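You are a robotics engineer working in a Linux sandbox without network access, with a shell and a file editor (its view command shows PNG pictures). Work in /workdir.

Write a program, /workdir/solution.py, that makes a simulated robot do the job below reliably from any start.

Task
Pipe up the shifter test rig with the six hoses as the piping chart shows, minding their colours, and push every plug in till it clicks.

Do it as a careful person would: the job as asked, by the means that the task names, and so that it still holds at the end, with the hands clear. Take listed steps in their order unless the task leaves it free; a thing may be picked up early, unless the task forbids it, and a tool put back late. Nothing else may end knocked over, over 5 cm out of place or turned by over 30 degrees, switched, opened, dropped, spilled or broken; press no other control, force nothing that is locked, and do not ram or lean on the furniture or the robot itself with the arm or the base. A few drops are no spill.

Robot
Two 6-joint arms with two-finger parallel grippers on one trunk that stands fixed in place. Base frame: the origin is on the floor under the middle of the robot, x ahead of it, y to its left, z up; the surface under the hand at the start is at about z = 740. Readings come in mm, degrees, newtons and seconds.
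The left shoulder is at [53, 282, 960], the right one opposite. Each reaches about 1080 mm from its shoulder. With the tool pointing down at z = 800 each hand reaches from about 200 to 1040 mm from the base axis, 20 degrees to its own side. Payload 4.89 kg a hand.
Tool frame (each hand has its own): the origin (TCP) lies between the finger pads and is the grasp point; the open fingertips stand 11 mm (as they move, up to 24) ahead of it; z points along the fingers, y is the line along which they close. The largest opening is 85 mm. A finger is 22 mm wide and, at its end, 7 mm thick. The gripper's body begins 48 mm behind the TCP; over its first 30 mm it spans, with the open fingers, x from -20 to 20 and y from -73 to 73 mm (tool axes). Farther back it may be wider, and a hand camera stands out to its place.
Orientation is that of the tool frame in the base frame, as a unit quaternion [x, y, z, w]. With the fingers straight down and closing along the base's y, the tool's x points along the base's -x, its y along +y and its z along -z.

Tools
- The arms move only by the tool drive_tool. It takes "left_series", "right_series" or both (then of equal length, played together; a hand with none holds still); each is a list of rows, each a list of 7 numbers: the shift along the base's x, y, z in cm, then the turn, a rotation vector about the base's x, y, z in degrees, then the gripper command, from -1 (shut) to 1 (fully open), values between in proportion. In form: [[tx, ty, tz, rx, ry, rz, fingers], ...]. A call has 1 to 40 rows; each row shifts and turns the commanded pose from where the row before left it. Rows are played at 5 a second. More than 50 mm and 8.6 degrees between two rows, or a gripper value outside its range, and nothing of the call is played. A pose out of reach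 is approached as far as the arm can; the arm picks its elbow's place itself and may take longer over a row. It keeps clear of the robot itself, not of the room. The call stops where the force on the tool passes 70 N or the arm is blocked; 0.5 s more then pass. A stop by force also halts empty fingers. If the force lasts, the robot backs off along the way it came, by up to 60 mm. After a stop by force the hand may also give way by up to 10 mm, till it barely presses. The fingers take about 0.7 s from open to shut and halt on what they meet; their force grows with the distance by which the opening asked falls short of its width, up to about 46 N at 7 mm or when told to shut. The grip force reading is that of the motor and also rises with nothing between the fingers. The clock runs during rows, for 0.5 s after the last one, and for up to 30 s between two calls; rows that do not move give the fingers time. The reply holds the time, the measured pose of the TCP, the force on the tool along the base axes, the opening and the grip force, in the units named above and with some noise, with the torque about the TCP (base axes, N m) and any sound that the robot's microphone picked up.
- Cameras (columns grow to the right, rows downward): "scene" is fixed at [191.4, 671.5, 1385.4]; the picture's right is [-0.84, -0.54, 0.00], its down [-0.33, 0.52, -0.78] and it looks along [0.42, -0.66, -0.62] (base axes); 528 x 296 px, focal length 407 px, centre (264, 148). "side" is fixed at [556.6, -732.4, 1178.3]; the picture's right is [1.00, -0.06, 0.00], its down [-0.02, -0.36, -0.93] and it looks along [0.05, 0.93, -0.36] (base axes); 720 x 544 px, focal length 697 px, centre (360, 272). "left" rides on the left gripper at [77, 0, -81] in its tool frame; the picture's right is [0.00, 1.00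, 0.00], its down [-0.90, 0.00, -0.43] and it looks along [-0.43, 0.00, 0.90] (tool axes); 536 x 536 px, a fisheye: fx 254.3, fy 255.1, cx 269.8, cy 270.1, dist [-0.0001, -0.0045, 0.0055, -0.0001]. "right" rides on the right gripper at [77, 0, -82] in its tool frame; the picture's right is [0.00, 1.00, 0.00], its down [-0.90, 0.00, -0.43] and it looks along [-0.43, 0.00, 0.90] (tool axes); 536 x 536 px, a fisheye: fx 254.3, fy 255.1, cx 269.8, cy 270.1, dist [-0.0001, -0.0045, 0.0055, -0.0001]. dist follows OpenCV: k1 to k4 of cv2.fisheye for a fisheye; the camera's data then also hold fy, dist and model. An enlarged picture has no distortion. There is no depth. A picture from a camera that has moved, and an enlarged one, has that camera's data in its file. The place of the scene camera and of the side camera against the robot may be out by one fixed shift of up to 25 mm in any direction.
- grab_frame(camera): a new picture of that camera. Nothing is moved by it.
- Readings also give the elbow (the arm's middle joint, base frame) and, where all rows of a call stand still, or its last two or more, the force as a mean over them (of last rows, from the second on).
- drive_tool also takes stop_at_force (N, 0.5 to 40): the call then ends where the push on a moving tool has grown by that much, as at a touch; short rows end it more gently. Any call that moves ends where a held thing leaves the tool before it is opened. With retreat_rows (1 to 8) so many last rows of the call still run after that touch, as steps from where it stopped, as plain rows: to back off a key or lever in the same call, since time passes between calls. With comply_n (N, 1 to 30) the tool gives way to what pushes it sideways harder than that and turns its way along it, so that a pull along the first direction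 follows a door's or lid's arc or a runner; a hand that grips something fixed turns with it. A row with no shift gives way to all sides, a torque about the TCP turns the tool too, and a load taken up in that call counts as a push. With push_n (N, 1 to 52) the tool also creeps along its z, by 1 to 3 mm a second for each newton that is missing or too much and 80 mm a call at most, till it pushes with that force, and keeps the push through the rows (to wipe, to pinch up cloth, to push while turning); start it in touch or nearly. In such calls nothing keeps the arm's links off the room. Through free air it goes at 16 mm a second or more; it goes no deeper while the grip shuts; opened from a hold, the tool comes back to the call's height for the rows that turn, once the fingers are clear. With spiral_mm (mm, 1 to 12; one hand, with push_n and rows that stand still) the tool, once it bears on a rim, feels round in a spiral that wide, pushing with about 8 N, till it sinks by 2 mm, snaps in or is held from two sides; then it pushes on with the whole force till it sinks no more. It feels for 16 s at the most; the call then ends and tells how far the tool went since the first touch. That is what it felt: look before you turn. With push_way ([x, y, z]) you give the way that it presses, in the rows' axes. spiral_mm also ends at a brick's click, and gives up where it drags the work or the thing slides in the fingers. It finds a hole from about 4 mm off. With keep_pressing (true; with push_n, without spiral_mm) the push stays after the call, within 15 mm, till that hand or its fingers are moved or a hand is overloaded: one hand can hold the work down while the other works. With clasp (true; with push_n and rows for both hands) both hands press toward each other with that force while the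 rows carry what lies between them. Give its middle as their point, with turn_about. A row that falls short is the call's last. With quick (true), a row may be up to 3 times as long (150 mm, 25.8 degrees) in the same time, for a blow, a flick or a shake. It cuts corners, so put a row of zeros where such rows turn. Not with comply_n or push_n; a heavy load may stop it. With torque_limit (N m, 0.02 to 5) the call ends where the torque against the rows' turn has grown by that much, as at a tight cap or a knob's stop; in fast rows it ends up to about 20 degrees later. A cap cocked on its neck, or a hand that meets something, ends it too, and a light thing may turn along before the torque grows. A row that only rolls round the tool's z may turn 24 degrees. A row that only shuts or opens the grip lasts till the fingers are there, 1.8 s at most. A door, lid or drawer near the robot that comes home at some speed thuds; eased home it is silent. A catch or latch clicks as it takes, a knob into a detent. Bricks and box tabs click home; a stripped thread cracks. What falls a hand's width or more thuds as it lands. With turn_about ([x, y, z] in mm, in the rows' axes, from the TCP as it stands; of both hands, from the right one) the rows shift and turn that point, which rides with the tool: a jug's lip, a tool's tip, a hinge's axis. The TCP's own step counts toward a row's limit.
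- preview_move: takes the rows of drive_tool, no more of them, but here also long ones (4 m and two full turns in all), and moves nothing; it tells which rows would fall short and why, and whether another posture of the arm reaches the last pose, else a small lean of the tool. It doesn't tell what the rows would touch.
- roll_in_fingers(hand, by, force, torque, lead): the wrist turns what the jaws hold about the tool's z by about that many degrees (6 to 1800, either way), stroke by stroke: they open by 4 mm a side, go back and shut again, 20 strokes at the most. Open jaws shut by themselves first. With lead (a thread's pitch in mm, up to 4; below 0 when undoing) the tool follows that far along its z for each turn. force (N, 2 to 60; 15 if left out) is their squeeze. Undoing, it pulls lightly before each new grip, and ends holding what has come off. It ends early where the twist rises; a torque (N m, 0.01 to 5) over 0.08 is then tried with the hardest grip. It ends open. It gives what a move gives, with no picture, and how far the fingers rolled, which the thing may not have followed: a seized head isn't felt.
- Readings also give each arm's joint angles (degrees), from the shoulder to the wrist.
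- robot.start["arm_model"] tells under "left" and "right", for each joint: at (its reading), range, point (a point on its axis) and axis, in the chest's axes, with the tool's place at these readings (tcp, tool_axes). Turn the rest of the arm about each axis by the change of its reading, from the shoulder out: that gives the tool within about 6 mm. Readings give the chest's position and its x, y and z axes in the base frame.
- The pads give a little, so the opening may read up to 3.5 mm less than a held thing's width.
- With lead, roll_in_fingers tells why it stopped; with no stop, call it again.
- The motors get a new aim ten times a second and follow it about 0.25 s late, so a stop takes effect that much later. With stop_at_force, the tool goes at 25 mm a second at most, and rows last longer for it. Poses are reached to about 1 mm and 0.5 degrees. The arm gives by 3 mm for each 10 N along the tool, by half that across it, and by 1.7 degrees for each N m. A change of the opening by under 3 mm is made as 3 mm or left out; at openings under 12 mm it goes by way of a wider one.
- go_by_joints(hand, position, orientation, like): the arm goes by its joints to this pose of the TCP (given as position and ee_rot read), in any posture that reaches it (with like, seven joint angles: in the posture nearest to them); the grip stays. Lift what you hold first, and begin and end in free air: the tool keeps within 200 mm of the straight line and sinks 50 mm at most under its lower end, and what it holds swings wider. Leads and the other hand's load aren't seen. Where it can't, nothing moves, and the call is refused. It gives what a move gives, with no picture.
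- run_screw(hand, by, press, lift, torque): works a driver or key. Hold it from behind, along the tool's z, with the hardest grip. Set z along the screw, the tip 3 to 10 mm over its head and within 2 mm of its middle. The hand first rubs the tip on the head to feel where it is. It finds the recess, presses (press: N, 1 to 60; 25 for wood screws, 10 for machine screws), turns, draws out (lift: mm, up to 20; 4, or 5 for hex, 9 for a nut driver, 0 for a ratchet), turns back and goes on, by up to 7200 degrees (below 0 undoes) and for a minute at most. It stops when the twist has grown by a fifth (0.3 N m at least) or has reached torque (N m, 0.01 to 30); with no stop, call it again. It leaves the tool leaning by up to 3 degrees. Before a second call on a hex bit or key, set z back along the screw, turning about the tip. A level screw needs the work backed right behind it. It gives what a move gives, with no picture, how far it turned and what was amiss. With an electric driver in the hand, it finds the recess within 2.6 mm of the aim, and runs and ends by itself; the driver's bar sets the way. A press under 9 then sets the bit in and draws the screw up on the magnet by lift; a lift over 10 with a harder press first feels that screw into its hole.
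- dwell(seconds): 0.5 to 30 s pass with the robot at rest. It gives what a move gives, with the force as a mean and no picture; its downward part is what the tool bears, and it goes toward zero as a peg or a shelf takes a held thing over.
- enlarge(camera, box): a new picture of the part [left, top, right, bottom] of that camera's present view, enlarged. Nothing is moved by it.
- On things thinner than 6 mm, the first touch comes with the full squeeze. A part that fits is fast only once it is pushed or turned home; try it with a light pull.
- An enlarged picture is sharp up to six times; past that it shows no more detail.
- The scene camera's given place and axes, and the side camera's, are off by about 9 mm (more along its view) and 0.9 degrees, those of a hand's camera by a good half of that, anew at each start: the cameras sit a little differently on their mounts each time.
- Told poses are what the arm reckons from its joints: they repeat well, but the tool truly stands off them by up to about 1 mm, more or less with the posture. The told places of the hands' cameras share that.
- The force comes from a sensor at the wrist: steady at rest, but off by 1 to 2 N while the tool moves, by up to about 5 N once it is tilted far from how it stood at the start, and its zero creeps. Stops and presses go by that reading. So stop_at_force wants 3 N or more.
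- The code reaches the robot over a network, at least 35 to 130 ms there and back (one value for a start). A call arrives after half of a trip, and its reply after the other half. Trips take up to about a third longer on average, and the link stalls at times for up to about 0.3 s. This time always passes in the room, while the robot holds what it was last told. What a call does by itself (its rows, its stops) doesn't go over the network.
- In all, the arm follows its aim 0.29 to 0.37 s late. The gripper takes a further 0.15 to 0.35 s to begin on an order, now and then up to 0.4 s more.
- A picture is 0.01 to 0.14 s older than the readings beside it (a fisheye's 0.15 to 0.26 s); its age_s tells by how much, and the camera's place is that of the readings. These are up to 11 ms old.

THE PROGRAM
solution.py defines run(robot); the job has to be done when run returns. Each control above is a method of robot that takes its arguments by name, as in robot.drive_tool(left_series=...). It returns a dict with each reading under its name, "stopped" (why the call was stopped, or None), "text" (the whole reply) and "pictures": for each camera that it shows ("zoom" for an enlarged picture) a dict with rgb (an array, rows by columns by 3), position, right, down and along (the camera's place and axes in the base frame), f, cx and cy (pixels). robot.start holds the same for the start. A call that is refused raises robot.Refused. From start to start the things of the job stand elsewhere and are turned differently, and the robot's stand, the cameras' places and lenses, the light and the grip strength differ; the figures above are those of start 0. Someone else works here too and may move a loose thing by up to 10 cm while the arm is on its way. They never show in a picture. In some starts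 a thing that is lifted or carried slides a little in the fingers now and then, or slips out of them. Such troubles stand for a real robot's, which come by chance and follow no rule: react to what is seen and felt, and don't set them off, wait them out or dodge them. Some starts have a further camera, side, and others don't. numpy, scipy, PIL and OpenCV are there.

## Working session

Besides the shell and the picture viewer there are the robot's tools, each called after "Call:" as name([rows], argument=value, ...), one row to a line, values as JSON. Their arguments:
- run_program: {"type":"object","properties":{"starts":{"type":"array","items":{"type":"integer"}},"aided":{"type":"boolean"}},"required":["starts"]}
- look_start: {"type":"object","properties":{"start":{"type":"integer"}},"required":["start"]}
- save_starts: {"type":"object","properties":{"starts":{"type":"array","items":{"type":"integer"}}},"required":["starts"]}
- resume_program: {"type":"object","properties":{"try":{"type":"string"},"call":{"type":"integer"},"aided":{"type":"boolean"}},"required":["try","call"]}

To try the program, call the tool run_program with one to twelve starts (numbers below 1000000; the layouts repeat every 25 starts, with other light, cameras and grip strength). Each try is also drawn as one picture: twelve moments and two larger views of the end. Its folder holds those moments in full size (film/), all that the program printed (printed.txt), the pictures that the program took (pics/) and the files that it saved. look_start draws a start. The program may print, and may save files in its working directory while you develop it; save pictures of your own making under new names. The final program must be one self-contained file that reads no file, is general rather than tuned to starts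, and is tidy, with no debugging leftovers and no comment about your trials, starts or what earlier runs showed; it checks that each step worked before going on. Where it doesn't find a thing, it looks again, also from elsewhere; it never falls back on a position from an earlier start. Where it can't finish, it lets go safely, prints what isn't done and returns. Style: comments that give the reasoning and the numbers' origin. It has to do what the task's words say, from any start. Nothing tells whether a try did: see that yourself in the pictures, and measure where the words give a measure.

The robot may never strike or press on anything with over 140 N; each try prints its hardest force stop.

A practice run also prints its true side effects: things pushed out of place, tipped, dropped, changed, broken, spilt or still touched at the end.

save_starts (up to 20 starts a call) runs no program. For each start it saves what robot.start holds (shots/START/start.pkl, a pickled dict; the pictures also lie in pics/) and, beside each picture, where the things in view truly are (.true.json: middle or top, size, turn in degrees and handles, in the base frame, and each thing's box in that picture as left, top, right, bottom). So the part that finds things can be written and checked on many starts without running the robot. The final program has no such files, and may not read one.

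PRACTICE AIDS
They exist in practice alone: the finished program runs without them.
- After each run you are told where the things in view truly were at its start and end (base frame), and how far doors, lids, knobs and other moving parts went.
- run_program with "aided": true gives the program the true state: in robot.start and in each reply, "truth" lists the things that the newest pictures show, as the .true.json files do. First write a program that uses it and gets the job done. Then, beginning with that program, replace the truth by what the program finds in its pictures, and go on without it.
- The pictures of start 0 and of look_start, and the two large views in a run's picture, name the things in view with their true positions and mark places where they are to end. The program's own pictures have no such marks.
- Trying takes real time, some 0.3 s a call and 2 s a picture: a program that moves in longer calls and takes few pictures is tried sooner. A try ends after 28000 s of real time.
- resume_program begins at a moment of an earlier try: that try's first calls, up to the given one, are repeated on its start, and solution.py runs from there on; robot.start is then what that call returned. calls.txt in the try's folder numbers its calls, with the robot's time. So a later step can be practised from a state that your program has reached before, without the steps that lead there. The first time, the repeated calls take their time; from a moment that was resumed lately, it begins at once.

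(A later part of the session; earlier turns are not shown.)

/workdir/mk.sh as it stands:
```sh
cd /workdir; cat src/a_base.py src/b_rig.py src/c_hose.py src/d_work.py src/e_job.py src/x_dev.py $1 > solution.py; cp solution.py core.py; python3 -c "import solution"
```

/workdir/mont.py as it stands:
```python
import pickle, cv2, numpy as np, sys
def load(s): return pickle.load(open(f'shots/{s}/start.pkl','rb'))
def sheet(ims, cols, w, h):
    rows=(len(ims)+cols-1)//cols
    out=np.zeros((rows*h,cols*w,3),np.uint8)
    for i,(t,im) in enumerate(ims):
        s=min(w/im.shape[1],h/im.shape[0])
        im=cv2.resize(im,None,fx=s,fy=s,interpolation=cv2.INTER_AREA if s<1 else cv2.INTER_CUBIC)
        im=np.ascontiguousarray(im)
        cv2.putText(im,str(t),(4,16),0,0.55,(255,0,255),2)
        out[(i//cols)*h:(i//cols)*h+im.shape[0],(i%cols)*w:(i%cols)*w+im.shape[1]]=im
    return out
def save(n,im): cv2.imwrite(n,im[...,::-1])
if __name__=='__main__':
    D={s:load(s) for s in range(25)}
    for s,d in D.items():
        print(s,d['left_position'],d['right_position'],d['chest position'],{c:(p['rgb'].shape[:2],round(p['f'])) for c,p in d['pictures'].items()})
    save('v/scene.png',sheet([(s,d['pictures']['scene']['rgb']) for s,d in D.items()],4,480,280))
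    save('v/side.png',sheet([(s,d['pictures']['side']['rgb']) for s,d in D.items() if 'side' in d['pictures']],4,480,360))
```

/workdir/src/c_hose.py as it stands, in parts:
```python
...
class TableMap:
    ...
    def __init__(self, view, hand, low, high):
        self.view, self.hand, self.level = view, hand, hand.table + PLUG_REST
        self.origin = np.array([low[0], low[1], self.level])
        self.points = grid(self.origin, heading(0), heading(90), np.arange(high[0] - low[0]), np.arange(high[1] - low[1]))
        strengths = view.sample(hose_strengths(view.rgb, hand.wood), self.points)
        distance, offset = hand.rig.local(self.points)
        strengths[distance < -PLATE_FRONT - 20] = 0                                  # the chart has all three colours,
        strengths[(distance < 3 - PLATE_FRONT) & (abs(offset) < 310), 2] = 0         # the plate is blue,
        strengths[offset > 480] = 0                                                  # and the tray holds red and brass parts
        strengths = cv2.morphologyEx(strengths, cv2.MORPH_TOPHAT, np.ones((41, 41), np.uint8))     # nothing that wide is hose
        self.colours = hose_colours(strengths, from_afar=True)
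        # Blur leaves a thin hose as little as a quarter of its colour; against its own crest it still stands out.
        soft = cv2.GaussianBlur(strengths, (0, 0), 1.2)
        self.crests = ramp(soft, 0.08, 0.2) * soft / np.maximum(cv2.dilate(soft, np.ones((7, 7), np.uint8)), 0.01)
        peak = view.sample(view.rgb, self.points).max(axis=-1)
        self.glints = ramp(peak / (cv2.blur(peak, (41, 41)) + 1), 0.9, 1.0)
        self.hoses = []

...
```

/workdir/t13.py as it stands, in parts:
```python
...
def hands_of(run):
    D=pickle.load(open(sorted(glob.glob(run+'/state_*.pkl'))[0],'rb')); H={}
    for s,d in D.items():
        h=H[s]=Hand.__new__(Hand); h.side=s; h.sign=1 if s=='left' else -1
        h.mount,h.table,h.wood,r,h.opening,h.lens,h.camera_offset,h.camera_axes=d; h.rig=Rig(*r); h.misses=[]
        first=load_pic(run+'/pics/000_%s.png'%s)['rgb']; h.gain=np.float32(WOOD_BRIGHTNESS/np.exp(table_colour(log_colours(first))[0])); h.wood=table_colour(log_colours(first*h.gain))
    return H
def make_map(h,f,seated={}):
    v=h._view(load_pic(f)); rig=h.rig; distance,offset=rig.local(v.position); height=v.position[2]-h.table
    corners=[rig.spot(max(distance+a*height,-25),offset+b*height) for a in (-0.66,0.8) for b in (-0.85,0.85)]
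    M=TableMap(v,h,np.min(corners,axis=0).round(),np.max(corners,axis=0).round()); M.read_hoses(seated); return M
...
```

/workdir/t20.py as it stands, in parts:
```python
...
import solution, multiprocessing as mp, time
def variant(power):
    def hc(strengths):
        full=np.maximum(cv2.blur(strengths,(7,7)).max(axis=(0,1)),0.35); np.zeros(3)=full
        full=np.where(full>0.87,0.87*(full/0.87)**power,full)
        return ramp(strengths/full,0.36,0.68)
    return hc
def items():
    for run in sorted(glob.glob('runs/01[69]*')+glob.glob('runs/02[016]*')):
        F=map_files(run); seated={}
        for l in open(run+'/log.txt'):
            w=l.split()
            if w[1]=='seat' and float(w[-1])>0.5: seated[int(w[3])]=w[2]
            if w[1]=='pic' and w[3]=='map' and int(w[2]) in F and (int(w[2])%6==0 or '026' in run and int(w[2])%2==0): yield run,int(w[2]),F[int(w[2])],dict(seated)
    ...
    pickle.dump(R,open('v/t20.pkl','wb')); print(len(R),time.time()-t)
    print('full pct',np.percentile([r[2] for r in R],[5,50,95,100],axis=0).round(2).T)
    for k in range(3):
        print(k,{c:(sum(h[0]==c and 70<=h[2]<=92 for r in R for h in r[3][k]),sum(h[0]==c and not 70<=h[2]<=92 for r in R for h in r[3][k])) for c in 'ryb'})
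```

```bash
cd /workdir && cat src/e_job.py src/x_dev.py src/x_exp.py; cat t19.py t13.py lg.sh
```

```text
# Loose hoses wait in lanes 145 mm apart, in the order in which they lie, from FRONT to LANE_END before the ports.
# A hose in its ports hangs out by 180 mm; a U with its plugs is 195 mm long and, once pulled, up to 110 mm wide.
LANES = {("yellow", 1): 362, ("red", 1): 217, ("blue", 1): 72, ("red", -1): -72, ("blue", -1): -217, ("yellow", -1): -362}
FRONT, LANE_END = 195.0, 440.0
HOME = 1.5                     # a plug that has clicked is seen within this of its seat; one that hasn't, 4 mm out


def side_of(offset):
    return 1 if offset > 0 else -1


class Job:
    """The left hand serves the left half of the rig (side +1), the right hand the right half (side -1)."""

    def __init__(self, robot):
        self.robot = robot
        self.hands = {1: Hand(robot, "left"), -1: Hand(robot, "right")}
        self.seated = {}           # the colour of the plug in each port that has one, by the port's offset
        self.home = set()          # the ports whose plug was last seen fully in
        self.active = None         # the side of the hand that is at work
        self.sides = {}            # the newest map of each side, as long as nothing has been moved there
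        self.looks = 0

    def park(self, hand):
        rise(hand)
        hand.go(np.array([480.0, hand.sign * 400.0, hand.table + 280.0]), tool_turn(), rest=0)

    def use(self, sign):
        """The hand of that side, with the other one out of its way."""
        if self.active != sign:
            self.park(self.hands[-sign])
            self.active = sign
        return self.hands[sign]

    def prepare(self):
        """Find the rig roughly in wide pictures, then let each hand measure the table and the ports. True if that worked."""
        views = [View(self.robot.start["pictures"][hand.side]) for hand in self.hands.values()]
        waiting = list(self.hands)
        for attempt in range(4):
            rough, score = find_rig(views, TABLE_GUESS)
            note('rough', rough.middle, rough.yaw, round(score, 2))  #DEV
            while waiting and score > 0.45:                    # bare wood scores a third, the rig 0.6 or more
                sign = waiting[0]
                spots = [rough.spot(430 - 25 * k, sign * (140 + 55 * ((k + attempt) % 4))) for k in range(4)]
                if not (feel_table(self.use(sign), spots) and calibrate(self.hands[sign], rough)):
                    break
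                waiting.pop(0)
            if not waiting:
                return True
            views = []
            for sign in self.hands:
                hand = self.use(sign)
                hand.opening = FULL_GAP
                rise(hand)
                hand.go(np.array([560.0 + 40 * attempt, sign * (90.0 + 50 * attempt), TABLE_GUESS + 270]), tool_turn(0, 15), rest=4)
                views.append(hand.look())
        return False

    def survey(self, sign, distance, offset, height=260.0):
        """A map from over this place, or rather from near it: each look is from elsewhere, in case one misses something."""
        self.looks += 1
        shift = 18.0 * heading(137.5 * self.looks)
        return survey(self.use(sign), distance + shift[0] / 2, offset + shift[1], height, self.seated)

    def survey_side(self, sign):
        self.sides[sign] = self.survey(sign, 205, sign * 180, 350)
        return self.sides[sign]

    def loose_hoses(self):
        """The loose hoses on both sides, each with the side whose ports it is meant for, as [(hose, side)]."""
        maps = [self.sides.get(sign) or self.survey_side(sign) for sign in (self.active, -self.active)]
        seen = [hose for table_map in maps for hose in table_map.hoses if hose.seat is None]
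        hoses, result = [], []
        for hose in sorted(seen, key=lambda h: (h.second is None, -h.map.hand.sign * h.offset)):     # the maps overlap
            if not any(hose.shares_plug(other, 18.0) for other in hoses):
                hoses.append(hose)
        for hose in hoses:
            sides = [sign for sign in self.hands if all(c != hose.colour or side_of(p) != sign for p, c in self.seated.items())]
            twins = [h.offset for h in hoses if h.colour == hose.colour and h.second and hose.second]
            parting = np.mean(twins if len(twins) == 2 else [LANES[hose.colour, sign] for sign in self.hands])
            if sides:
                result.append((hose, sides[0] if len(sides) == 1 else side_of(hose.offset - parting)))
        return result

    def in_front(self, hose):
        """Whether a loose hose lies where connected ones will hang. Among those, a lone plug may be a mistake."""
        return hose.seat is None and hose.nearest < FRONT and (hose.second is not None or not self.seated)

    def tow(self, hose, sign):
        """Bring a loose hose into its lane on that side, so that the plugs trail and point at the rig. True if it was moved."""
        note('tow', hose.colour, sign)  #DEV
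        distance, offset = hose.map.hand.rig.local(hose.bend)
        self.sides = {side: m for side, m in self.sides.items() if side != sign and not any(map(m.holds, hose.points))}
        table_map = self.survey(sign, distance - 65, offset)
        hand, rig = table_map.hand, table_map.hand.rig
        again = [h for h in table_map.hoses if h.seat is None and len(h.path) > 25 and h.shares_plug(hose, 30.0)]
        hose = max(again, key=lambda h: (h.second is not None, len(h.path)), default=None)
        if hose is None:
            self.sides.clear()
            return False
        middle, lane = np.linalg.norm(hose.path - hose.bend, axis=1).argmin(), LANES[hose.colour, sign]
        end = rig.spot(LANE_END, lane)
        if hose.is_neat() and distance < LANE_END - 100 and not self.seated:
            # Pulled along the table. Held on the bend its legs would spread, on a leg they would close.
            wanted = [middle - 10, middle + 10]
            way = [(rig.spot(np.clip(distance + 20, FRONT + 35, LANE_END - 80), lane), 22), (end, 22)]
        else:
            # Lifted by the bend until it hangs, which frees it of other hoses and restores its shape, and draped down.
            wanted, end = [middle - 2, middle + 2], within_reach(hand, end, 3.0)
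            way = [(end + 150 * rig.inward, 190), (end + 50 * rig.inward, 95), (end, 22)]
            note('  high', hose.overlaps())  #DEV
        swing = np.clip(wrap(rig.yaw - hose.yaw), -MOST_SWING, MOST_SWING)
        held = pinch(hose, wanted, swing, self.seated)
        if held:
            centre, yaw = held
            reach = Rotation.from_euler("z", swing, degrees=True).apply(centre - hose.bend)
            drag(hand, [(point + reach, lift) for point, lift in way], yaw + swing)
        return bool(held)

    def clear_front(self, most_tows):
        """Lay the loose hoses into their lanes, so that none gets buried. The rearmost goes first: its way is free."""
        failures = 0
        for _ in range(most_tows):
            strays = sorted((pair for pair in self.loose_hoses() if self.in_front(pair[0])), key=lambda pair: -pair[0].farthest)
            if not strays:
                return
            failures = 0 if self.tow(*strays[failures % len(strays)]) else failures + 1

    def free_plug(self, hose, plug, sign):
        """Move a plug that the fingers can't get at by its hose, to a clear place on that side of the other plug."""
        note('free', hose.colour)  #DEV
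        hand, mate = hose.map.hand, hose.second if plug is hose.first else hose.first
        options = []
        for lag in (0, 15, 30, 45):            # friction holds the springy U within these bounds
            for side in range(45, 160, 14):
                rear = mate.rear - lag * heading(mate.yaw) + sign * side * mate.side
                goal = Plug(plug.colour, [*rear[:2], hose.map.level], mate.yaw + sign * (side - 52) / 3)
                way = np.linalg.norm(goal.middle - plug.middle)
                if way > 20 and hand.rig.clears(*plug_pose(goal), PLUG_OPENING + 12, self.seated):
                    crowding = hose.map.crowding(goal.point(GRASP_POINT), goal.yaw, PLUG_OPENING + 16, plug.colour, np.inf, plug)
                    options.append((crowding / CLEAR + abs(side - 70) / 50 + way / 200, goal))
        if not options:
            return
        goal = min(options, key=lambda option: option[0])[1]
        swing = np.clip(wrap(goal.yaw - plug.yaw), -MOST_SWING, MOST_SWING)
        held = pinch(hose, [6 if plug is hose.first else len(hose.path) - 7], swing, self.seated)
        if held:
            centre, yaw = held
            reach = Rotation.from_euler("z", swing, degrees=True).apply(centre - plug.rear)
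            # Drawn back by its length first, since it may lie under a hose that hangs from a port.
            hand.shift(10 * UP - PLUG_LENGTH * plug.axis, step=10, rest=0, stop_at_force=GENTLE)
            drag(hand, [(goal.rear + reach, 55)], yaw + swing)

    def draw_out(self, hose):
        """Where a hose from a port can't be followed to its other plug, pull its last sure piece out into the open."""
        note('draw out', hose.colour)  #DEV
        hand, rig = hose.map.hand, hose.map.hand.rig
        held = len(hose.path) > 20 and pinch(hose, [min(len(hose.path) - 5, 48)], 0.0, self.seated)
        if held:
            centre, yaw = held
            length = np.linalg.norm(hose.path - centre, axis=1).argmin() * TRACE_STEP
            way = heading(rig.yaw + 180 - side_of(hose.seat) * (15 + self.looks * 17 % 30))
            drag(hand, [(hose.first.rear + 0.85 * length * way, 55)], yaw)

    def check(self, colour, port):
        """See whether a port has its plug, push one that stands out again, and note the outcome."""
        hand = self.use(side_of(port))
        self.home.discard(port)
        for pushes_left in (2, 1, 0):
            plug = see_in_port(hand, colour, port)
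            if plug is None:
                self.seated.pop(port, None)
                return
            self.seated[port] = colour
            if hand.rig.local(plug.point(NUT_END))[0] < HOME:
                self.home.add(port)
                return
            if pushes_left:
                push_again(hand, plug)

    def plug_in(self, plug, port, swing):
        hand = self.use(side_of(port))
        self.sides.clear()
        grip = take_plug(hand, plug)
        if grip is None:
            return
        entered = carry(grip, port, swing) and enter(grip, port)
        if not (entered and push_home(grip)):
            lay_down(grip)
        let_go(hand, PLUG_OPENING + 3)
        if entered:
            self.check(plug.colour, port)

    def first_end(self, colour, port, tidy):
        """One step toward getting a loose hose of this colour into a port. With tidy, disorder is put right first."""
        sign = side_of(port)
        table_map = self.survey_side(sign)
        whole = [h for h in table_map.hoses if h.colour == colour and h.seat is None and h.second]
        hose = max(whole, key=lambda h: sign * h.offset, default=None)
        if tidy and any(self.in_front(h) for h in table_map.hoses):
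            self.clear_front(3)
        elif hose is None or sign * hose.offset < -40:         # it may be partly hidden, or on the other side
            self.sides.pop(-sign, None)
            hose = max((h for h, _ in self.loose_hoses() if h.colour == colour), key=lambda h: sign * h.offset, default=None)
            if hose is not None:
                self.tow(hose, sign)
        elif tidy and not hose.is_neat():
            self.tow(hose, sign)
        elif can_take(table_map, hose.end_on(-sign), self.seated):
            self.plug_in(hose.end_on(-sign), port, sign * 70)
        else:
            self.free_plug(hose, hose.end_on(-sign), -sign)

    def second_end(self, port, tidy):
        """One step toward getting the free plug of the hose that hangs in this port's mate into this port."""
        seat = MATE[port]
        sign, outward = side_of(port), side_of(port - seat)
        for distance, height in ((120, 270), (170, 350)):      # close by, where the plug tends to roll, then more widely
            table_map = self.survey(sign, distance, seat + 90 * outward, height)
            hose = next((h for h in table_map.hoses if h.seat == seat), None)
            if hose is not None and hose.second is not None:
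                break
        if tidy and any(self.in_front(h) for h in table_map.hoses):
            self.clear_front(2)
        elif hose is None or hose.second is None:
            self.check(self.seated[seat], seat)
            if hose is not None and seat in self.seated:
                self.draw_out(hose)
        elif can_take(table_map, hose.second, self.seated):
            self.plug_in(hose.second, port, 0)
        else:
            self.free_plug(hose, hose.second, outward)

    def connect(self, colour, inner, outer):
        """Every step begins with a new look, so whatever slipped or was moved is simply found where it now is."""
        self.hands[side_of(inner)].misses.clear()
        for attempt in range(12):
            tidy = attempt % 4 < 3                             # disorder that won't go away must not hold up the job
            empty = [port for port in (inner, outer) if port not in self.seated]
            note('connect', colour, inner, outer, 'empty', empty)  #DEV
            if len(empty) == 2:
                self.first_end(colour, inner, tidy)
            elif empty:
                self.second_end(empty[0], tidy)
            else:
                return

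    def pipe_up(self):
        self.clear_front(12)
        colours = {PORTS[name]: colour for colour, *names in CHART for name in names}
        for _ in range(3):
            for colour, inner, outer in CHART:
                checkpoint(self)  #DEV
                self.connect(colour, PORTS[inner], PORTS[outer])
            for port in sorted(colours):       # later work may have tugged at a plug
                self.check(colours[port], port)
            if len(self.home) == len(PORTS):
                return

    def leave(self):
        """Open the fingers where they are and take both hands clear."""
        for hand in self.hands.values():
            if hand.opening < HOSE_OPENING:
                hand.set_opening(PLUG_OPENING)
            self.park(hand)


def run(robot):
    job = Job(robot)
    try:
        if job.prepare():
            job.pipe_up()
        else:
            print("The rig's ports were not found.")
    except robot.Refused as refusal:
        print("Stopped, since the robot refused a call:", refusal)
    job.leave()
    missing = [name for name, port in PORTS.items() if port not in job.home]
    print("Not done: no plug is home in " + ", ".join(missing) + "." if missing else "All twelve plugs are home.")

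import pickle, os
LOG=[]; CALLS=[0]
def note(*a):
    with open('log.txt','a') as f: print('%4d'%CALLS[0],*[np.round(x,1) if isinstance(x,(np.ndarray,float,np.floating)) else x for x in a],file=f)
def keep(tag,im):
    LOG.append(tag); note('  pic',len(LOG),tag); cv2.imwrite('dev_%03d_%s.jpg'%(len(LOG),tag),np.ascontiguousarray(np.clip(im[...,::-1]*0.85,0,255).astype(np.uint8)),[1,88])
def drawmap(M,plugs=(),paths=(),marks=()):
    im=np.clip(M.view.sample(M.view.rgb,M.points),0,255).astype(np.uint8)
    for p in paths: cv2.polylines(im,[np.round(M.pixel(p)).astype(np.int32)],False,(255,255,255),1)
    for p in plugs:
        a,b=np.round(M.pixel(p.point(np.array([0,45.])))).astype(int); cv2.line(im,tuple(map(int,a)),tuple(map(int,b)),(0,0,0),1); cv2.circle(im,tuple(map(int,a)),2,(0,255,0),-1)
    for p in marks: cv2.circle(im,tuple(map(int,np.round(M.pixel(p)))),4,(255,0,255),1)
    return np.ascontiguousarray(im.transpose(1,0,2)[::-1,::-1])
def state(h,tag): note(tag,h.position,'aim-err',h.aim-h.position,'F',h.force,'gap',h.gap,(h.stopped or '')[:90],h.heard)
def dump(hands,name): pickle.dump({s:(h.mount,h.table,h.wood,h.rig and (h.rig.middle,h.rig.yaw),h.opening,h.lens,h.camera_offset,h.camera_axes) for s,h in hands.items()},open(name,'wb'))
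def undump(robot,name):
    D=pickle.load(open(name,'rb')); H={}
    robot.start['pictures']={s:D[s][5] for s in D}
    for s,d in D.items():
        h=H[s]=Hand(robot,s); h.mount,h.table,h.wood,r,h.opening,h.lens,h.camera_offset,h.camera_axes=d; h.rig=r and Rig(*r)
    return H
def outside(robot,cam,centre,half=200):
    v=View(pickle.load(open('/workdir/shots/0/start.pkl','rb'))['pictures'][cam]); c=v.project(centre); r=half*v.focal[0]/np.linalg.norm(centre-v.position)
    H,W=v.rgb.shape[:2]
    return robot.enlarge(camera=cam,box=[int(max(0,c[0]-r)),int(max(0,c[1]-r)),int(min(W,c[0]+r)),int(min(H,c[1]+r))])['pictures']['zoom']['rgb']
def keep_map(M):
    keep('map',drawmap(M,[p for h in M.hoses for p in h.plugs],[h.path for h in M.hoses]))
    note('  hoses',[(h.colour[0],h.seat,len(h.path)*(1 if h.second else -1)) for h in M.hoses])
def checkpoint(job):
    dump({h.side:h for h in job.hands.values()},'state_%d.pkl'%CALLS[0]); note('checkpoint',job.seated)
LIMIT=1900; CL=[9,1]
class OutOfTime(BaseException): pass
def tick(t):
    CALLS[0]=t
    if t>LIMIT: raise OutOfTime()
def watch(h):
    if (h.stopped and 'changed by as much' not in h.stopped) or (h.heard and h.heard not in ('snap','None','[]')) or np.linalg.norm(h.force)>58:
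        import traceback
        note('WATCH',h.side,h.position,'yaw',yaw_of(h.turn.apply([0,1,0]))-90,'F',h.force,h.stopped,h.heard,[f.name+str(f.lineno) for f in traceback.extract_stack()[-7:-2]])
_run=run
def run(robot):
    try: _run(robot)
    except OutOfTime: print('dev time limit')

# fault injection
LIMIT=2600
RNG=[None]
def rng(hand):
    if RNG[0] is None: RNG[0]=np.random.default_rng(int(abs(hand.mount).sum()*1e6))
    return RNG[0]
_follow=Hand.follow
def follow(self,poses,*a,**k):
    if getattr(self,'sab',False):
        self.sab=False; r=rng(self); i=int(r.integers(len(poses))); i=len(poses)-1 if r.random()<0.3 else i
        p0=self.aim if i==0 else poses[i-1][0]; f=r.uniform(0.4,1)
        _follow(self,list(poses[:i])+[(p0+(poses[i][0]-p0)*f,poses[i][1])],*a,**k)
        note('  DROP',i,len(poses),np.array(self.rig.local(self.position)),self.position[2]-self.table)
        self.set_opening(self.gap+8); self.wait(3); self.set_opening(0.); self.stopped='slip'; return
    _follow(self,poses,*a,**k)
Hand.follow=follow
_carry=carry
def carry(grip,*a):
    r=rng(grip.hand); u=r.random(); grip.hand.sab=u<0.3
    if u>0.7:
        d=np.r_[r.normal(0,2)*grip.plug.axis[:2],r.uniform(0,3),0,r.normal(0,4)]; note('  SLIDE',d); grip.plug=grip.plug.with_values(grip.plug.values()+d)
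    return _carry(grip,*a)
_drag=drag
def drag(hand,*a):
    hand.sab=rng(hand).random()<0.25
    return _drag(hand,*a)
from t13 import *
from mont import sheet,save
def map_files(run):
    """dev pic number -> picture file, for runs where every grab_frame is a map or a look from above"""
    F=[f for f in sorted(glob.glob(run+'/pics/*_left.png')+glob.glob(run+'/pics/*_right.png'),key=lambda f:int(f.split('/')[-1].split('_')[0])) if '/000_' not in f]
    out={};i=0
    for l in open(run+'/log.txt'):
        w=l.split()
        if w[1]=='below': i+=1
        if w[1]=='pic' and w[3]=='map':
            if i<len(F): out[int(w[2])]=F[i]
            i+=1
    return out
if __name__=='__main__':
    ims=[]
    for a in sys.argv[1:]:
        r,n=a.split(':'); run='runs/'+r; H=hands_of(run); f=map_files(run)[int(n)]; M=make_map(H['left' if 'left' in f else 'right'],f)
        T=lambda x:np.ascontiguousarray(x.transpose(1,0,2)[::-1,::-1])
        st=M.view.sample(hose_strengths(M.view.rgb,M.hand.wood),M.points)
        ims+=[(a,drawmap(M,[p for h in M.hoses for p in h.plugs],[h.path for h in M.hoses])),('strength',T(np.clip(st*255,0,255).astype(np.uint8))),('colours',T((M.colours*255).astype(np.uint8)))]
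    save('v/a.png',sheet(ims,3,560,470))
# overlap / neat test on the maps of earlier runs
import sys,glob,json,pickle,numpy as np,cv2
from solution import *
class R: pass
def load_pic(f):
    p=json.load(open(f[:-4]+'.json')); p['rgb']=cv2.imread(f)[...,::-1].copy(); return p
def hands_of(run):
    D=pickle.load(open(sorted(glob.glob(run+'/state_*.pkl'))[0],'rb')); H={}
    for s,d in D.items():
        h=H[s]=Hand.__new__(Hand); h.side=s; h.sign=1 if s=='left' else -1
        h.mount,h.table,h.wood,r,h.opening,h.lens,h.camera_offset,h.camera_axes=d; h.rig=Rig(*r); h.misses=[]
        first=load_pic(run+'/pics/000_%s.png'%s)['rgb']; h.gain=np.float32(WOOD_BRIGHTNESS/np.exp(table_colour(log_colours(first))[0])); h.wood=table_colour(log_colours(first*h.gain))
    return H
def make_map(h,f,seated={}):
    v=h._view(load_pic(f)); rig=h.rig; distance,offset=rig.local(v.position); height=v.position[2]-h.table
    corners=[rig.spot(max(distance+a*height,-25),offset+b*height) for a in (-0.66,0.8) for b in (-0.85,0.85)]
    M=TableMap(v,h,np.min(corners,axis=0).round(),np.max(corners,axis=0).round()); M.read_hoses(seated); return M
if __name__=='__main__':
  for run in sorted(glob.glob('runs/016*')):
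    H=hands_of(run); out=[]
    for f in sorted(glob.glob(run+'/pics/*_left.png')+glob.glob(run+'/pics/*_right.png'))[2:19]:
        M=make_map(H['left' if 'left' in f else 'right'],f); s=''
        for h in M.hoses:
            if not h.second: continue
            pts=lambda x: np.concatenate([x.path]+[p.point(np.arange(0,46,5.)) for p in x.plugs])
            g=min([np.linalg.norm(pts(h)[:,None]-pts(o),axis=-1).min() for o in M.hoses if o.colour!=h.colour],default=99)
            o=h.overlaps(); s+=h.colour[0] if (o and g<8) else '.' if (not o and g>4) else '[%s%d%s]'%(h.colour[0],g,'+' if o else '-')
        out.append(s)
    print(run,' '.join(out))
# condensed log: lg.sh runs/NNN_startS
python3 - "$@" <<"P" | sed -e "s/ CARRIED(0.0 slip) LAID(0.0 slip)//g; s/ DRAGGED(0.0 slip)//g; s/ stopped in row \([0-9]*\) ([a-z ]*)/ st\1)/g; s/ e[456]\.[0-9] P[23][0-9]\* S-\?[01]\.[0-9]\?/ ok/g; s/\( S[01]\.[0-9]\?\)\{5,\}/ S../g; s/ p0.0//g; s/ r-[45]\.[0-9],s\(1.0\|0.9\)//g"
import sys,re,glob
for run in sorted(glob.glob('runs/'+sys.argv[1]+'*')):
    print('==',run); out=[]
    for l in open(run+'/log.txt'):
        t=l[:4].strip(); b=re.sub(r' +',' ',l[4:].strip()); b=b.replace('[ ','[').replace(' ]',']')
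        if b.startswith('connect'):
            m=re.match(r'connect (\w+) (\S+) (\S+) empty \[(.*)\]',b)
            if m.group(4): out.append('\n%s %s%s/%d:'%(t,m.group(1)[0],m.group(2),len(m.group(4).split(','))))
        elif b.startswith('tow'): out.append('\n%s T%s%s'%(t,b.split()[1][0],b.split()[2]))
        elif b.startswith('pinch'): m=re.search(r'cost (\S+)',b); out.append('p'+m.group(1))
        elif b.startswith('below'):
            v=b.split()
            if abs(float(v[1]))>2 or float(v[2])<0.3: out.append('BELOW%s,%s'%(v[1],v[2]))
        elif b.startswith('can take'):
            m=re.match(r'can take \w+ \[(\S+) (\S+)\] (\S+) (\S+) (\S+)',b); out.append('(%d,%d,%d)'%tuple(float(m.group(i)) for i in (1,2,3))+('' if float(m.group(4))<0.001 and m.group(5)=='True' else '!c%s,%s'%(m.group(4),m.group(5))))
        elif b.startswith('plug '):
            m=re.search(r'rise (\S+) share (\S+)',b)
            if abs(float(m.group(1)))>4 or float(m.group(2))<0.8: out.append('r%s,s%s'%m.groups())
        elif b.startswith('in hand'):
            m=re.search(r'tip \[(.*)\] (\S+)',b); v=[float(x) for x in m.group(1).split()]
            if max(map(abs,v))>2 or float(m.group(2))<0.6: out.append('INHAND%s,%s'%(v,m.group(2)))
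        elif b.startswith('probe'):
            m=re.match(r'probe (\S+) (\S+) depth (\S+)',b); out.append('e%s'%m.group(3))
        elif b.startswith('push'):
            m=re.search(r'F \[(\S+)',b); out.append('P%d%s'%(-float(m.group(1)),'*' if 'snap' in b else ''))
        elif b.startswith('seat'):
            m=re.match(r'seat \w+ (\S+) \[(\S+) .*\] (\S+)',b); out.append('S%s%s'%(m.group(2),'' if float(m.group(3))>0.75 else '?%s@%s'%(m.group(3),m.group(1))))
        elif b.startswith(('lowered','dragged','carried','laid')):
            m=re.search(r'gap (\S+)(.*)',b); g=float(m.group(1)); r=m.group(2).strip()
            if r or b.startswith('laid') or (b.startswith('dragged') and g<3) or (b.startswith('carried') and abs(g-14.5)>2): out.append(b.split()[0].upper()+'(%s %s)'%(g,r[:25]+r[90:]))
        elif b.startswith('shut'):
            g=float(re.search(r'gap (\S+)',b).group(1))
            if abs(g-4)>2 and abs(g-14.5)>1.6: out.append('SHUT%s'%g)
        elif b.startswith('pic'):
            if 'unseen' in b or 'seat' in b: out.append(b.replace(' ',''))
        elif b.startswith(('free','draw','high')): out.append(b.split()[0].upper())
        elif b.startswith('calibrated'): out.append('cal%s'%b[b.rindex('] ')+2:].replace(' ',''))
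        elif b.startswith(('table','SLIDE')): pass
        elif b.startswith('WATCH'): out.append('W'+b[b.index('F ['):b.index("['")])
        elif b.startswith('DROP'): out.append('DROP')
        elif b.startswith('rough'): out.append('rough'+b.split()[-1])
        elif b.startswith(('hoses','eased','checkpoint')): pass
        else: out.append(b)
    s=' '.join(out)
    print(s.replace('\n','| ') if len(sys.argv)<3 else s); print(t,open(run+'/printed.txt').read()[-300:].strip())
P
```

```bash
cd /workdir && python3 - <<'P'
s=open('t20.py').read()
a=s.index('def variant'); b=s.index('def items')
s=s[:a]+s[b:]
s=s.replace("    print('full pct',np.percentile([r[2] for r in R],[5,50,95,100],axis=0).round(2).T)\n","")
open('t20.py','w').write(s)
P
nproc; sh mk.sh; time python3 t20.py
```

```text
2
331 516.0681188106537
0 {'r': (332, 150), 'y': (233, 66), 'b': (257, 86)}
1 {'r': (332, 153), 'y': (236, 66), 'b': (256, 87)}
2 {'r': (330, 165), 'y': (236, 71), 'b': (256, 88)}
real	8m36.667s
user	16m48.985s
sys	0m5.411s
```

```bash
cd /workdir && python3 - <<'P'
import pickle
R=pickle.load(open('v/t20.pkl','rb'))
for r in R:
    a,b=r[3][0],r[3][1]
    f=lambda L:sorted((h[0],str(h[1]),h[2]>0) for h in L)
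    if f(a)!=f(b): print(r[0],r[1],'\n   ',a,'\n   ',b)
P
```

```text
runs/021_start27 96 
    [('r', -66, 70), ('r', None, 73), ('y', -146, 80)] 
    [('r', -66, 70), ('r', None, 76), ('r', None, -64), ('y', -146, 80)]
runs/021_start27 102 
    [('r', -66, 71), ('r', None, -77), ('y', -146, 82)] 
    [('r', -66, 70), ('r', None, -77), ('r', None, -77), ('y', -146, 82)]
runs/021_start49 36 
    [('r', None, 77), ('r', None, 76), ('y', None, 78), ('y', None, 61), ('y', None, -66)] 
    [('r', None, 77), ('r', None, 76), ('y', None, 78), ('y', None, -77), ('y', None, -15), ('y', None, -67)]
runs/026_start139 8 
    [('r', None, 79)] 
    [('r', None, 79), ('y', None, 78)]
runs/026_start139 22 
    [('r', None, 77), ('r', None, -71), ('y', None, 77)] 
    [('r', None, 77), ('r', None, -71), ('y', None, 77), ('y', None, -77)]
runs/026_start139 30 
    [('r', None, 77), ('y', None, -10), ('y', None, -77)] 
    [('r', None, 77), ('y', None, 78)]
runs/026_start139 32 
    [('r', None, 76), ('y', None, 77), ('y', None, -75), ('y', None, -22)] 
    [('r', None, 76), ('y', None, 76), ('y', None, -75)]
runs/026_start163 32 
    [('r', None, 76), ('y', None, -77), ('b', None, 78)] 
    [('r', None, 76), ('y', None, 77), ('b', None, 78)]
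runs/026_start163 38 
    [('r', None, 77), ('y', None, 76), ('b', None, 76), ('b', None, -56)] 
    [('r', None, 77), ('y', None, 76), ('y', None, -34), ('b', None, 76), ('b', None, -56)]
runs/026_start27 20 
    [('r', None, 76), ('r', None, 76), ('y', None, -77), ('y', None, -8), ('b', None, 75)] 
    [('r', None, 76), ('r', None, 76), ('y', None, -77), ('y', None, -8), ('y', None, -11), ('b', None, 75)]
runs/026_start27 40 
    [('r', None, -19), ('y', None, 77), ('b', None, 78)] 
    [('r', None, -19), ('r', None, -56), ('y', None, 77), ('b', None, 78)]
```

```bash
cd /workdir && python3 t19.py 026_start139:8 026_start163:38 021_start27:96 021_start49:36
```

```text
(no output)
```

View /workdir/v/a.png

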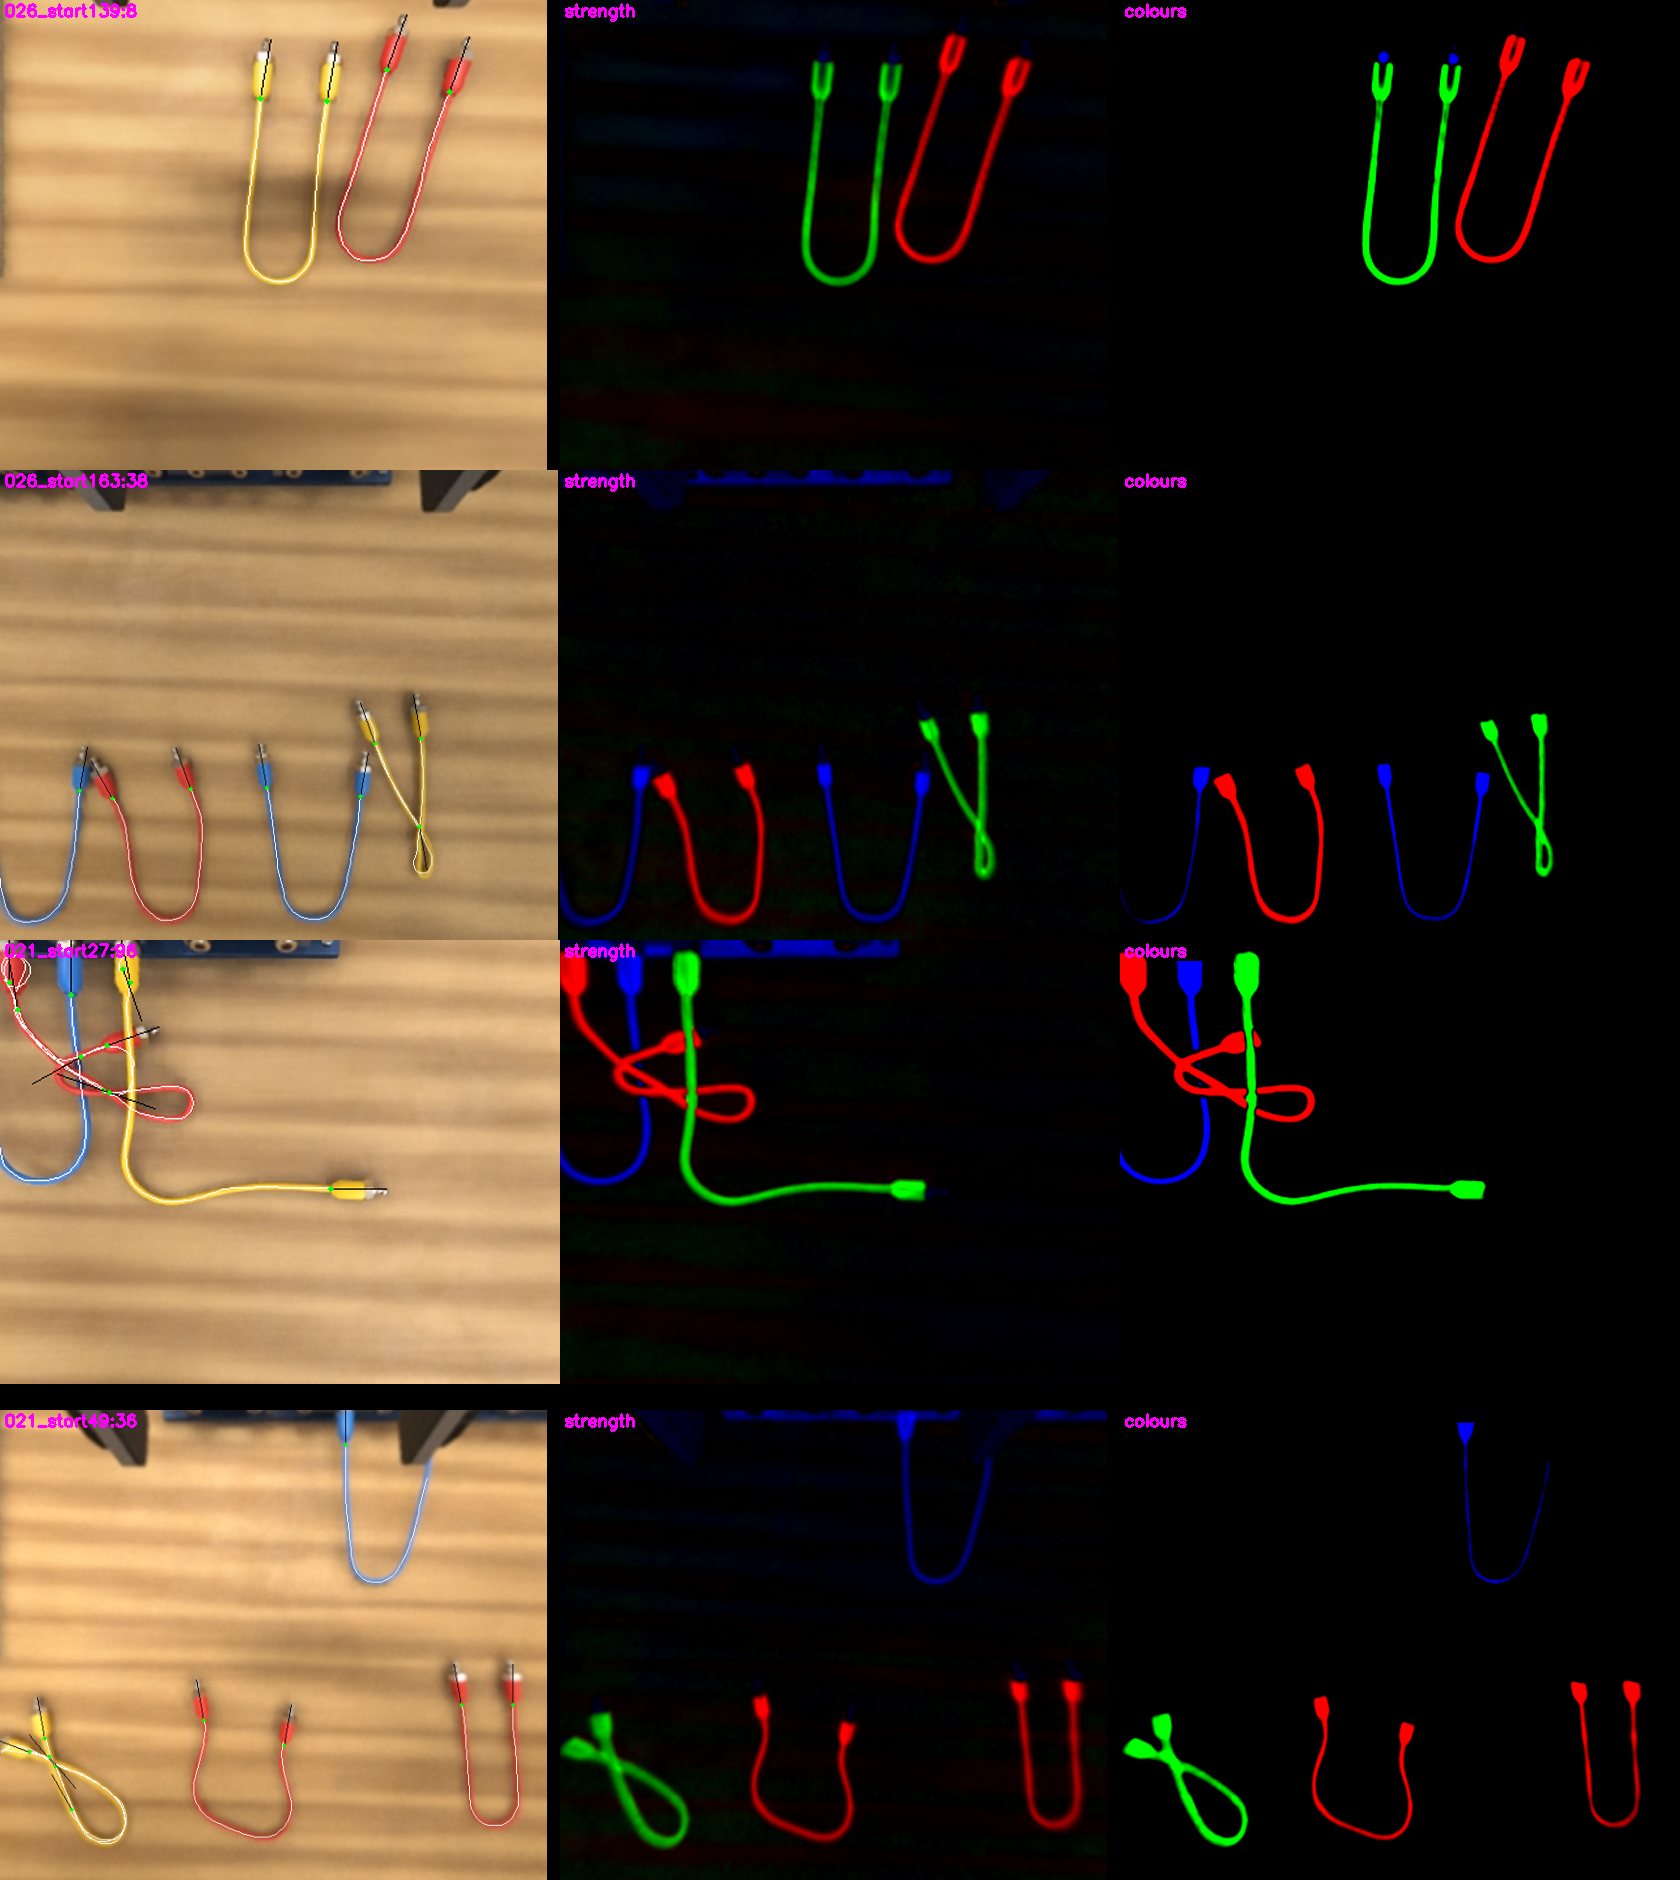

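```bash
cd /workdir && sed -i 's/self.glints = ramp(peak \/ (cv2.blur(peak, (41, 41)) + 1), 0.9, 1.0)/self.glints = ramp(peak \/ (cv2.blur(peak, (41, 41)) + 1), CL[2], CL[2] + 0.05)/' src/c_hose.py && sed -i 's/CL=\[9,1\]/CL=[9,1,1.05]/' src/x_dev.py && sh mk.sh && cat > t21.py <<'P'
from t20 import *
want={('runs/021_start27',96),('runs/021_start27',102),('runs/021_start49',36),('runs/026_start139',8),('runs/026_start139',22),('runs/026_start139',30),('runs/026_start139',32),('runs/026_start163',32),('runs/026_start163',38),('runs/026_start27',20),('runs/026_start27',40)}
for run,n,f,seated in items():
    if (run,n) in want:
        H=hands_of(run); print(run,n)
        for p in ([1,0,1],[9,1,1.0],[9,1,1.05],[9,1,1.1]):
            CL[:]=p; M=make_map(H['left' if 'left' in f else 'right'],f,seated)
            print('   ',p,[(h.colour[0],h.seat,len(h.path)*(1 if h.second else -1)) for h in M.hoses])
P
python3 t21.py
```

```text
runs/021_start27 96
    [1, 0, 1] [('r', -66, 70), ('r', None, 73), ('y', -146, 80)]
    [9, 1, 1.0] [('r', -66, 70), ('r', None, 76), ('y', -146, 80)]
    [9, 1, 1.05] [('r', -66, 70), ('r', None, 76), ('y', -146, 80)]
    [9, 1, 1.1] [('r', -66, 70), ('r', None, 76), ('y', -146, 80)]
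runs/021_start27 102
    [1, 0, 1] [('r', -66, 71), ('r', None, -77), ('y', -146, 82)]
    [9, 1, 1.0] [('r', -66, 70), ('r', None, -77), ('y', -146, 82)]
    [9, 1, 1.05] [('r', -66, 70), ('r', None, -77), ('y', -146, 82)]
    [9, 1, 1.1] [('r', -66, 71), ('r', None, -77), ('y', -146, 82)]
runs/021_start49 36
    [1, 0, 1] [('r', None, 77), ('r', None, 76), ('y', None, 78), ('y', None, 61), ('y', None, -66)]
    [9, 1, 1.0] [('r', None, 77), ('r', None, 76), ('y', None, 78), ('y', None, -77), ('y', None, -15), ('y', None, -67)]
    [9, 1, 1.05] [('r', None, 77), ('r', None, 76), ('y', None, 78), ('y', None, -77), ('y', None, -15), ('y', None, -67)]
    [9, 1, 1.1] [('r', None, 77), ('r', None, 76), ('y', None, 78), ('y', None, -77), ('y', None, -15), ('y', None, -66)]
runs/026_start139 8
    [1, 0, 1] [('r', None, 79)]
    [9, 1, 1.0] [('r', None, 79), ('y', None, 78)]
    [9, 1, 1.05] [('r', None, 79), ('y', None, 78)]
    [9, 1, 1.1] [('r', None, 79), ('y', None, 78)]
runs/026_start139 22
    [1, 0, 1] [('r', None, 77), ('r', None, -71), ('y', None, 77)]
    [9, 1, 1.0] [('r', None, 77), ('r', None, -71), ('y', None, 77), ('y', None, -77)]
    [9, 1, 1.05] [('r', None, 77), ('r', None, -71), ('y', None, 77), ('y', None, -77)]
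    [9, 1, 1.1] [('r', None, 77), ('r', None, -71), ('y', None, 77), ('y', None, -77)]
runs/026_start139 30
    [1, 0, 1] [('r', None, 77), ('y', None, -10), ('y', None, -77)]
    [9, 1, 1.0] [('r', None, 77), ('y', None, 78)]
    [9, 1, 1.05] [('r', None, 77), ('y', None, 78)]
    [9, 1, 1.1] [('r', None, 77), ('y', None, 78)]
runs/026_start139 32
    [1, 0, 1] [('r', None, 76), ('y', None, 77), ('y', None, -75), ('y', None, -22)]
    [9, 1, 1.0] [('r', None, 76), ('y', None, 76), ('y', None, -75), ('y', None, -22)]
    [9, 1, 1.05] [('r', None, 76), ('y', None, 76), ('y', None, -75), ('y', None, -22)]
    [9, 1, 1.1] [('r', None, 76), ('y', None, 76), ('y', None, -75), ('y', None, -22)]
runs/026_start163 32
    [1, 0, 1] [('r', None, 76), ('y', None, -77), ('b', None, 78)]
    [9, 1, 1.0] [('r', None, 76), ('y', None, 77), ('b', None, 78)]
    [9, 1, 1.05] [('r', None, 76), ('y', None, 77), ('b', None, 78)]
    [9, 1, 1.1] [('r', None, 76), ('y', None, 77), ('b', None, 78)]
runs/026_start163 38
    [1, 0, 1] [('r', None, 77), ('y', None, 76), ('b', None, 76), ('b', None, -56)]
    [9, 1, 1.0] [('r', None, 77), ('y', None, 76), ('y', None, -34), ('b', None, 76), ('b', None, -56)]
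    [9, 1, 1.05] [('r', None, 77), ('y', None, 76), ('y', None, -34), ('b', None, 76), ('b', None, -56)]
    [9, 1, 1.1] [('r', None, 77), ('y', None, 76), ('y', None, -33), ('b', None, 76), ('b', None, -56)]
runs/026_start27 20
    [1, 0, 1] [('r', None, 76), ('r', None, 76), ('y', None, -77), ('y', None, -8), ('b', None, 75)]
    [9, 1, 1.0] [('r', None, 76), ('r', None, 76), ('y', None, -77), ('y', None, -8), ('b', None, 75)]
    [9, 1, 1.05] [('r', None, 76), ('r', None, 76), ('y', None, -77), ('y', None, -8), ('b', None, 75)]
    [9, 1, 1.1] [('r', None, 76), ('r', None, 76), ('y', None, -77), ('y', None, -8), ('b', None, 75)]
runs/026_start27 40
    [1, 0, 1] [('r', None, -19), ('y', None, 77), ('b', None, 78)]
    [9, 1, 1.0] [('r', None, -19), ('r', None, -56), ('y', None, 77), ('b', None, 78)]
    [9, 1, 1.05] [('r', None, -19), ('r', None, -56), ('y', None, 77), ('b', None, 78)]
    [9, 1, 1.1] [('r', None, -19), ('r', None, -56), ('y', None, 77), ('b', None, 78)]
```

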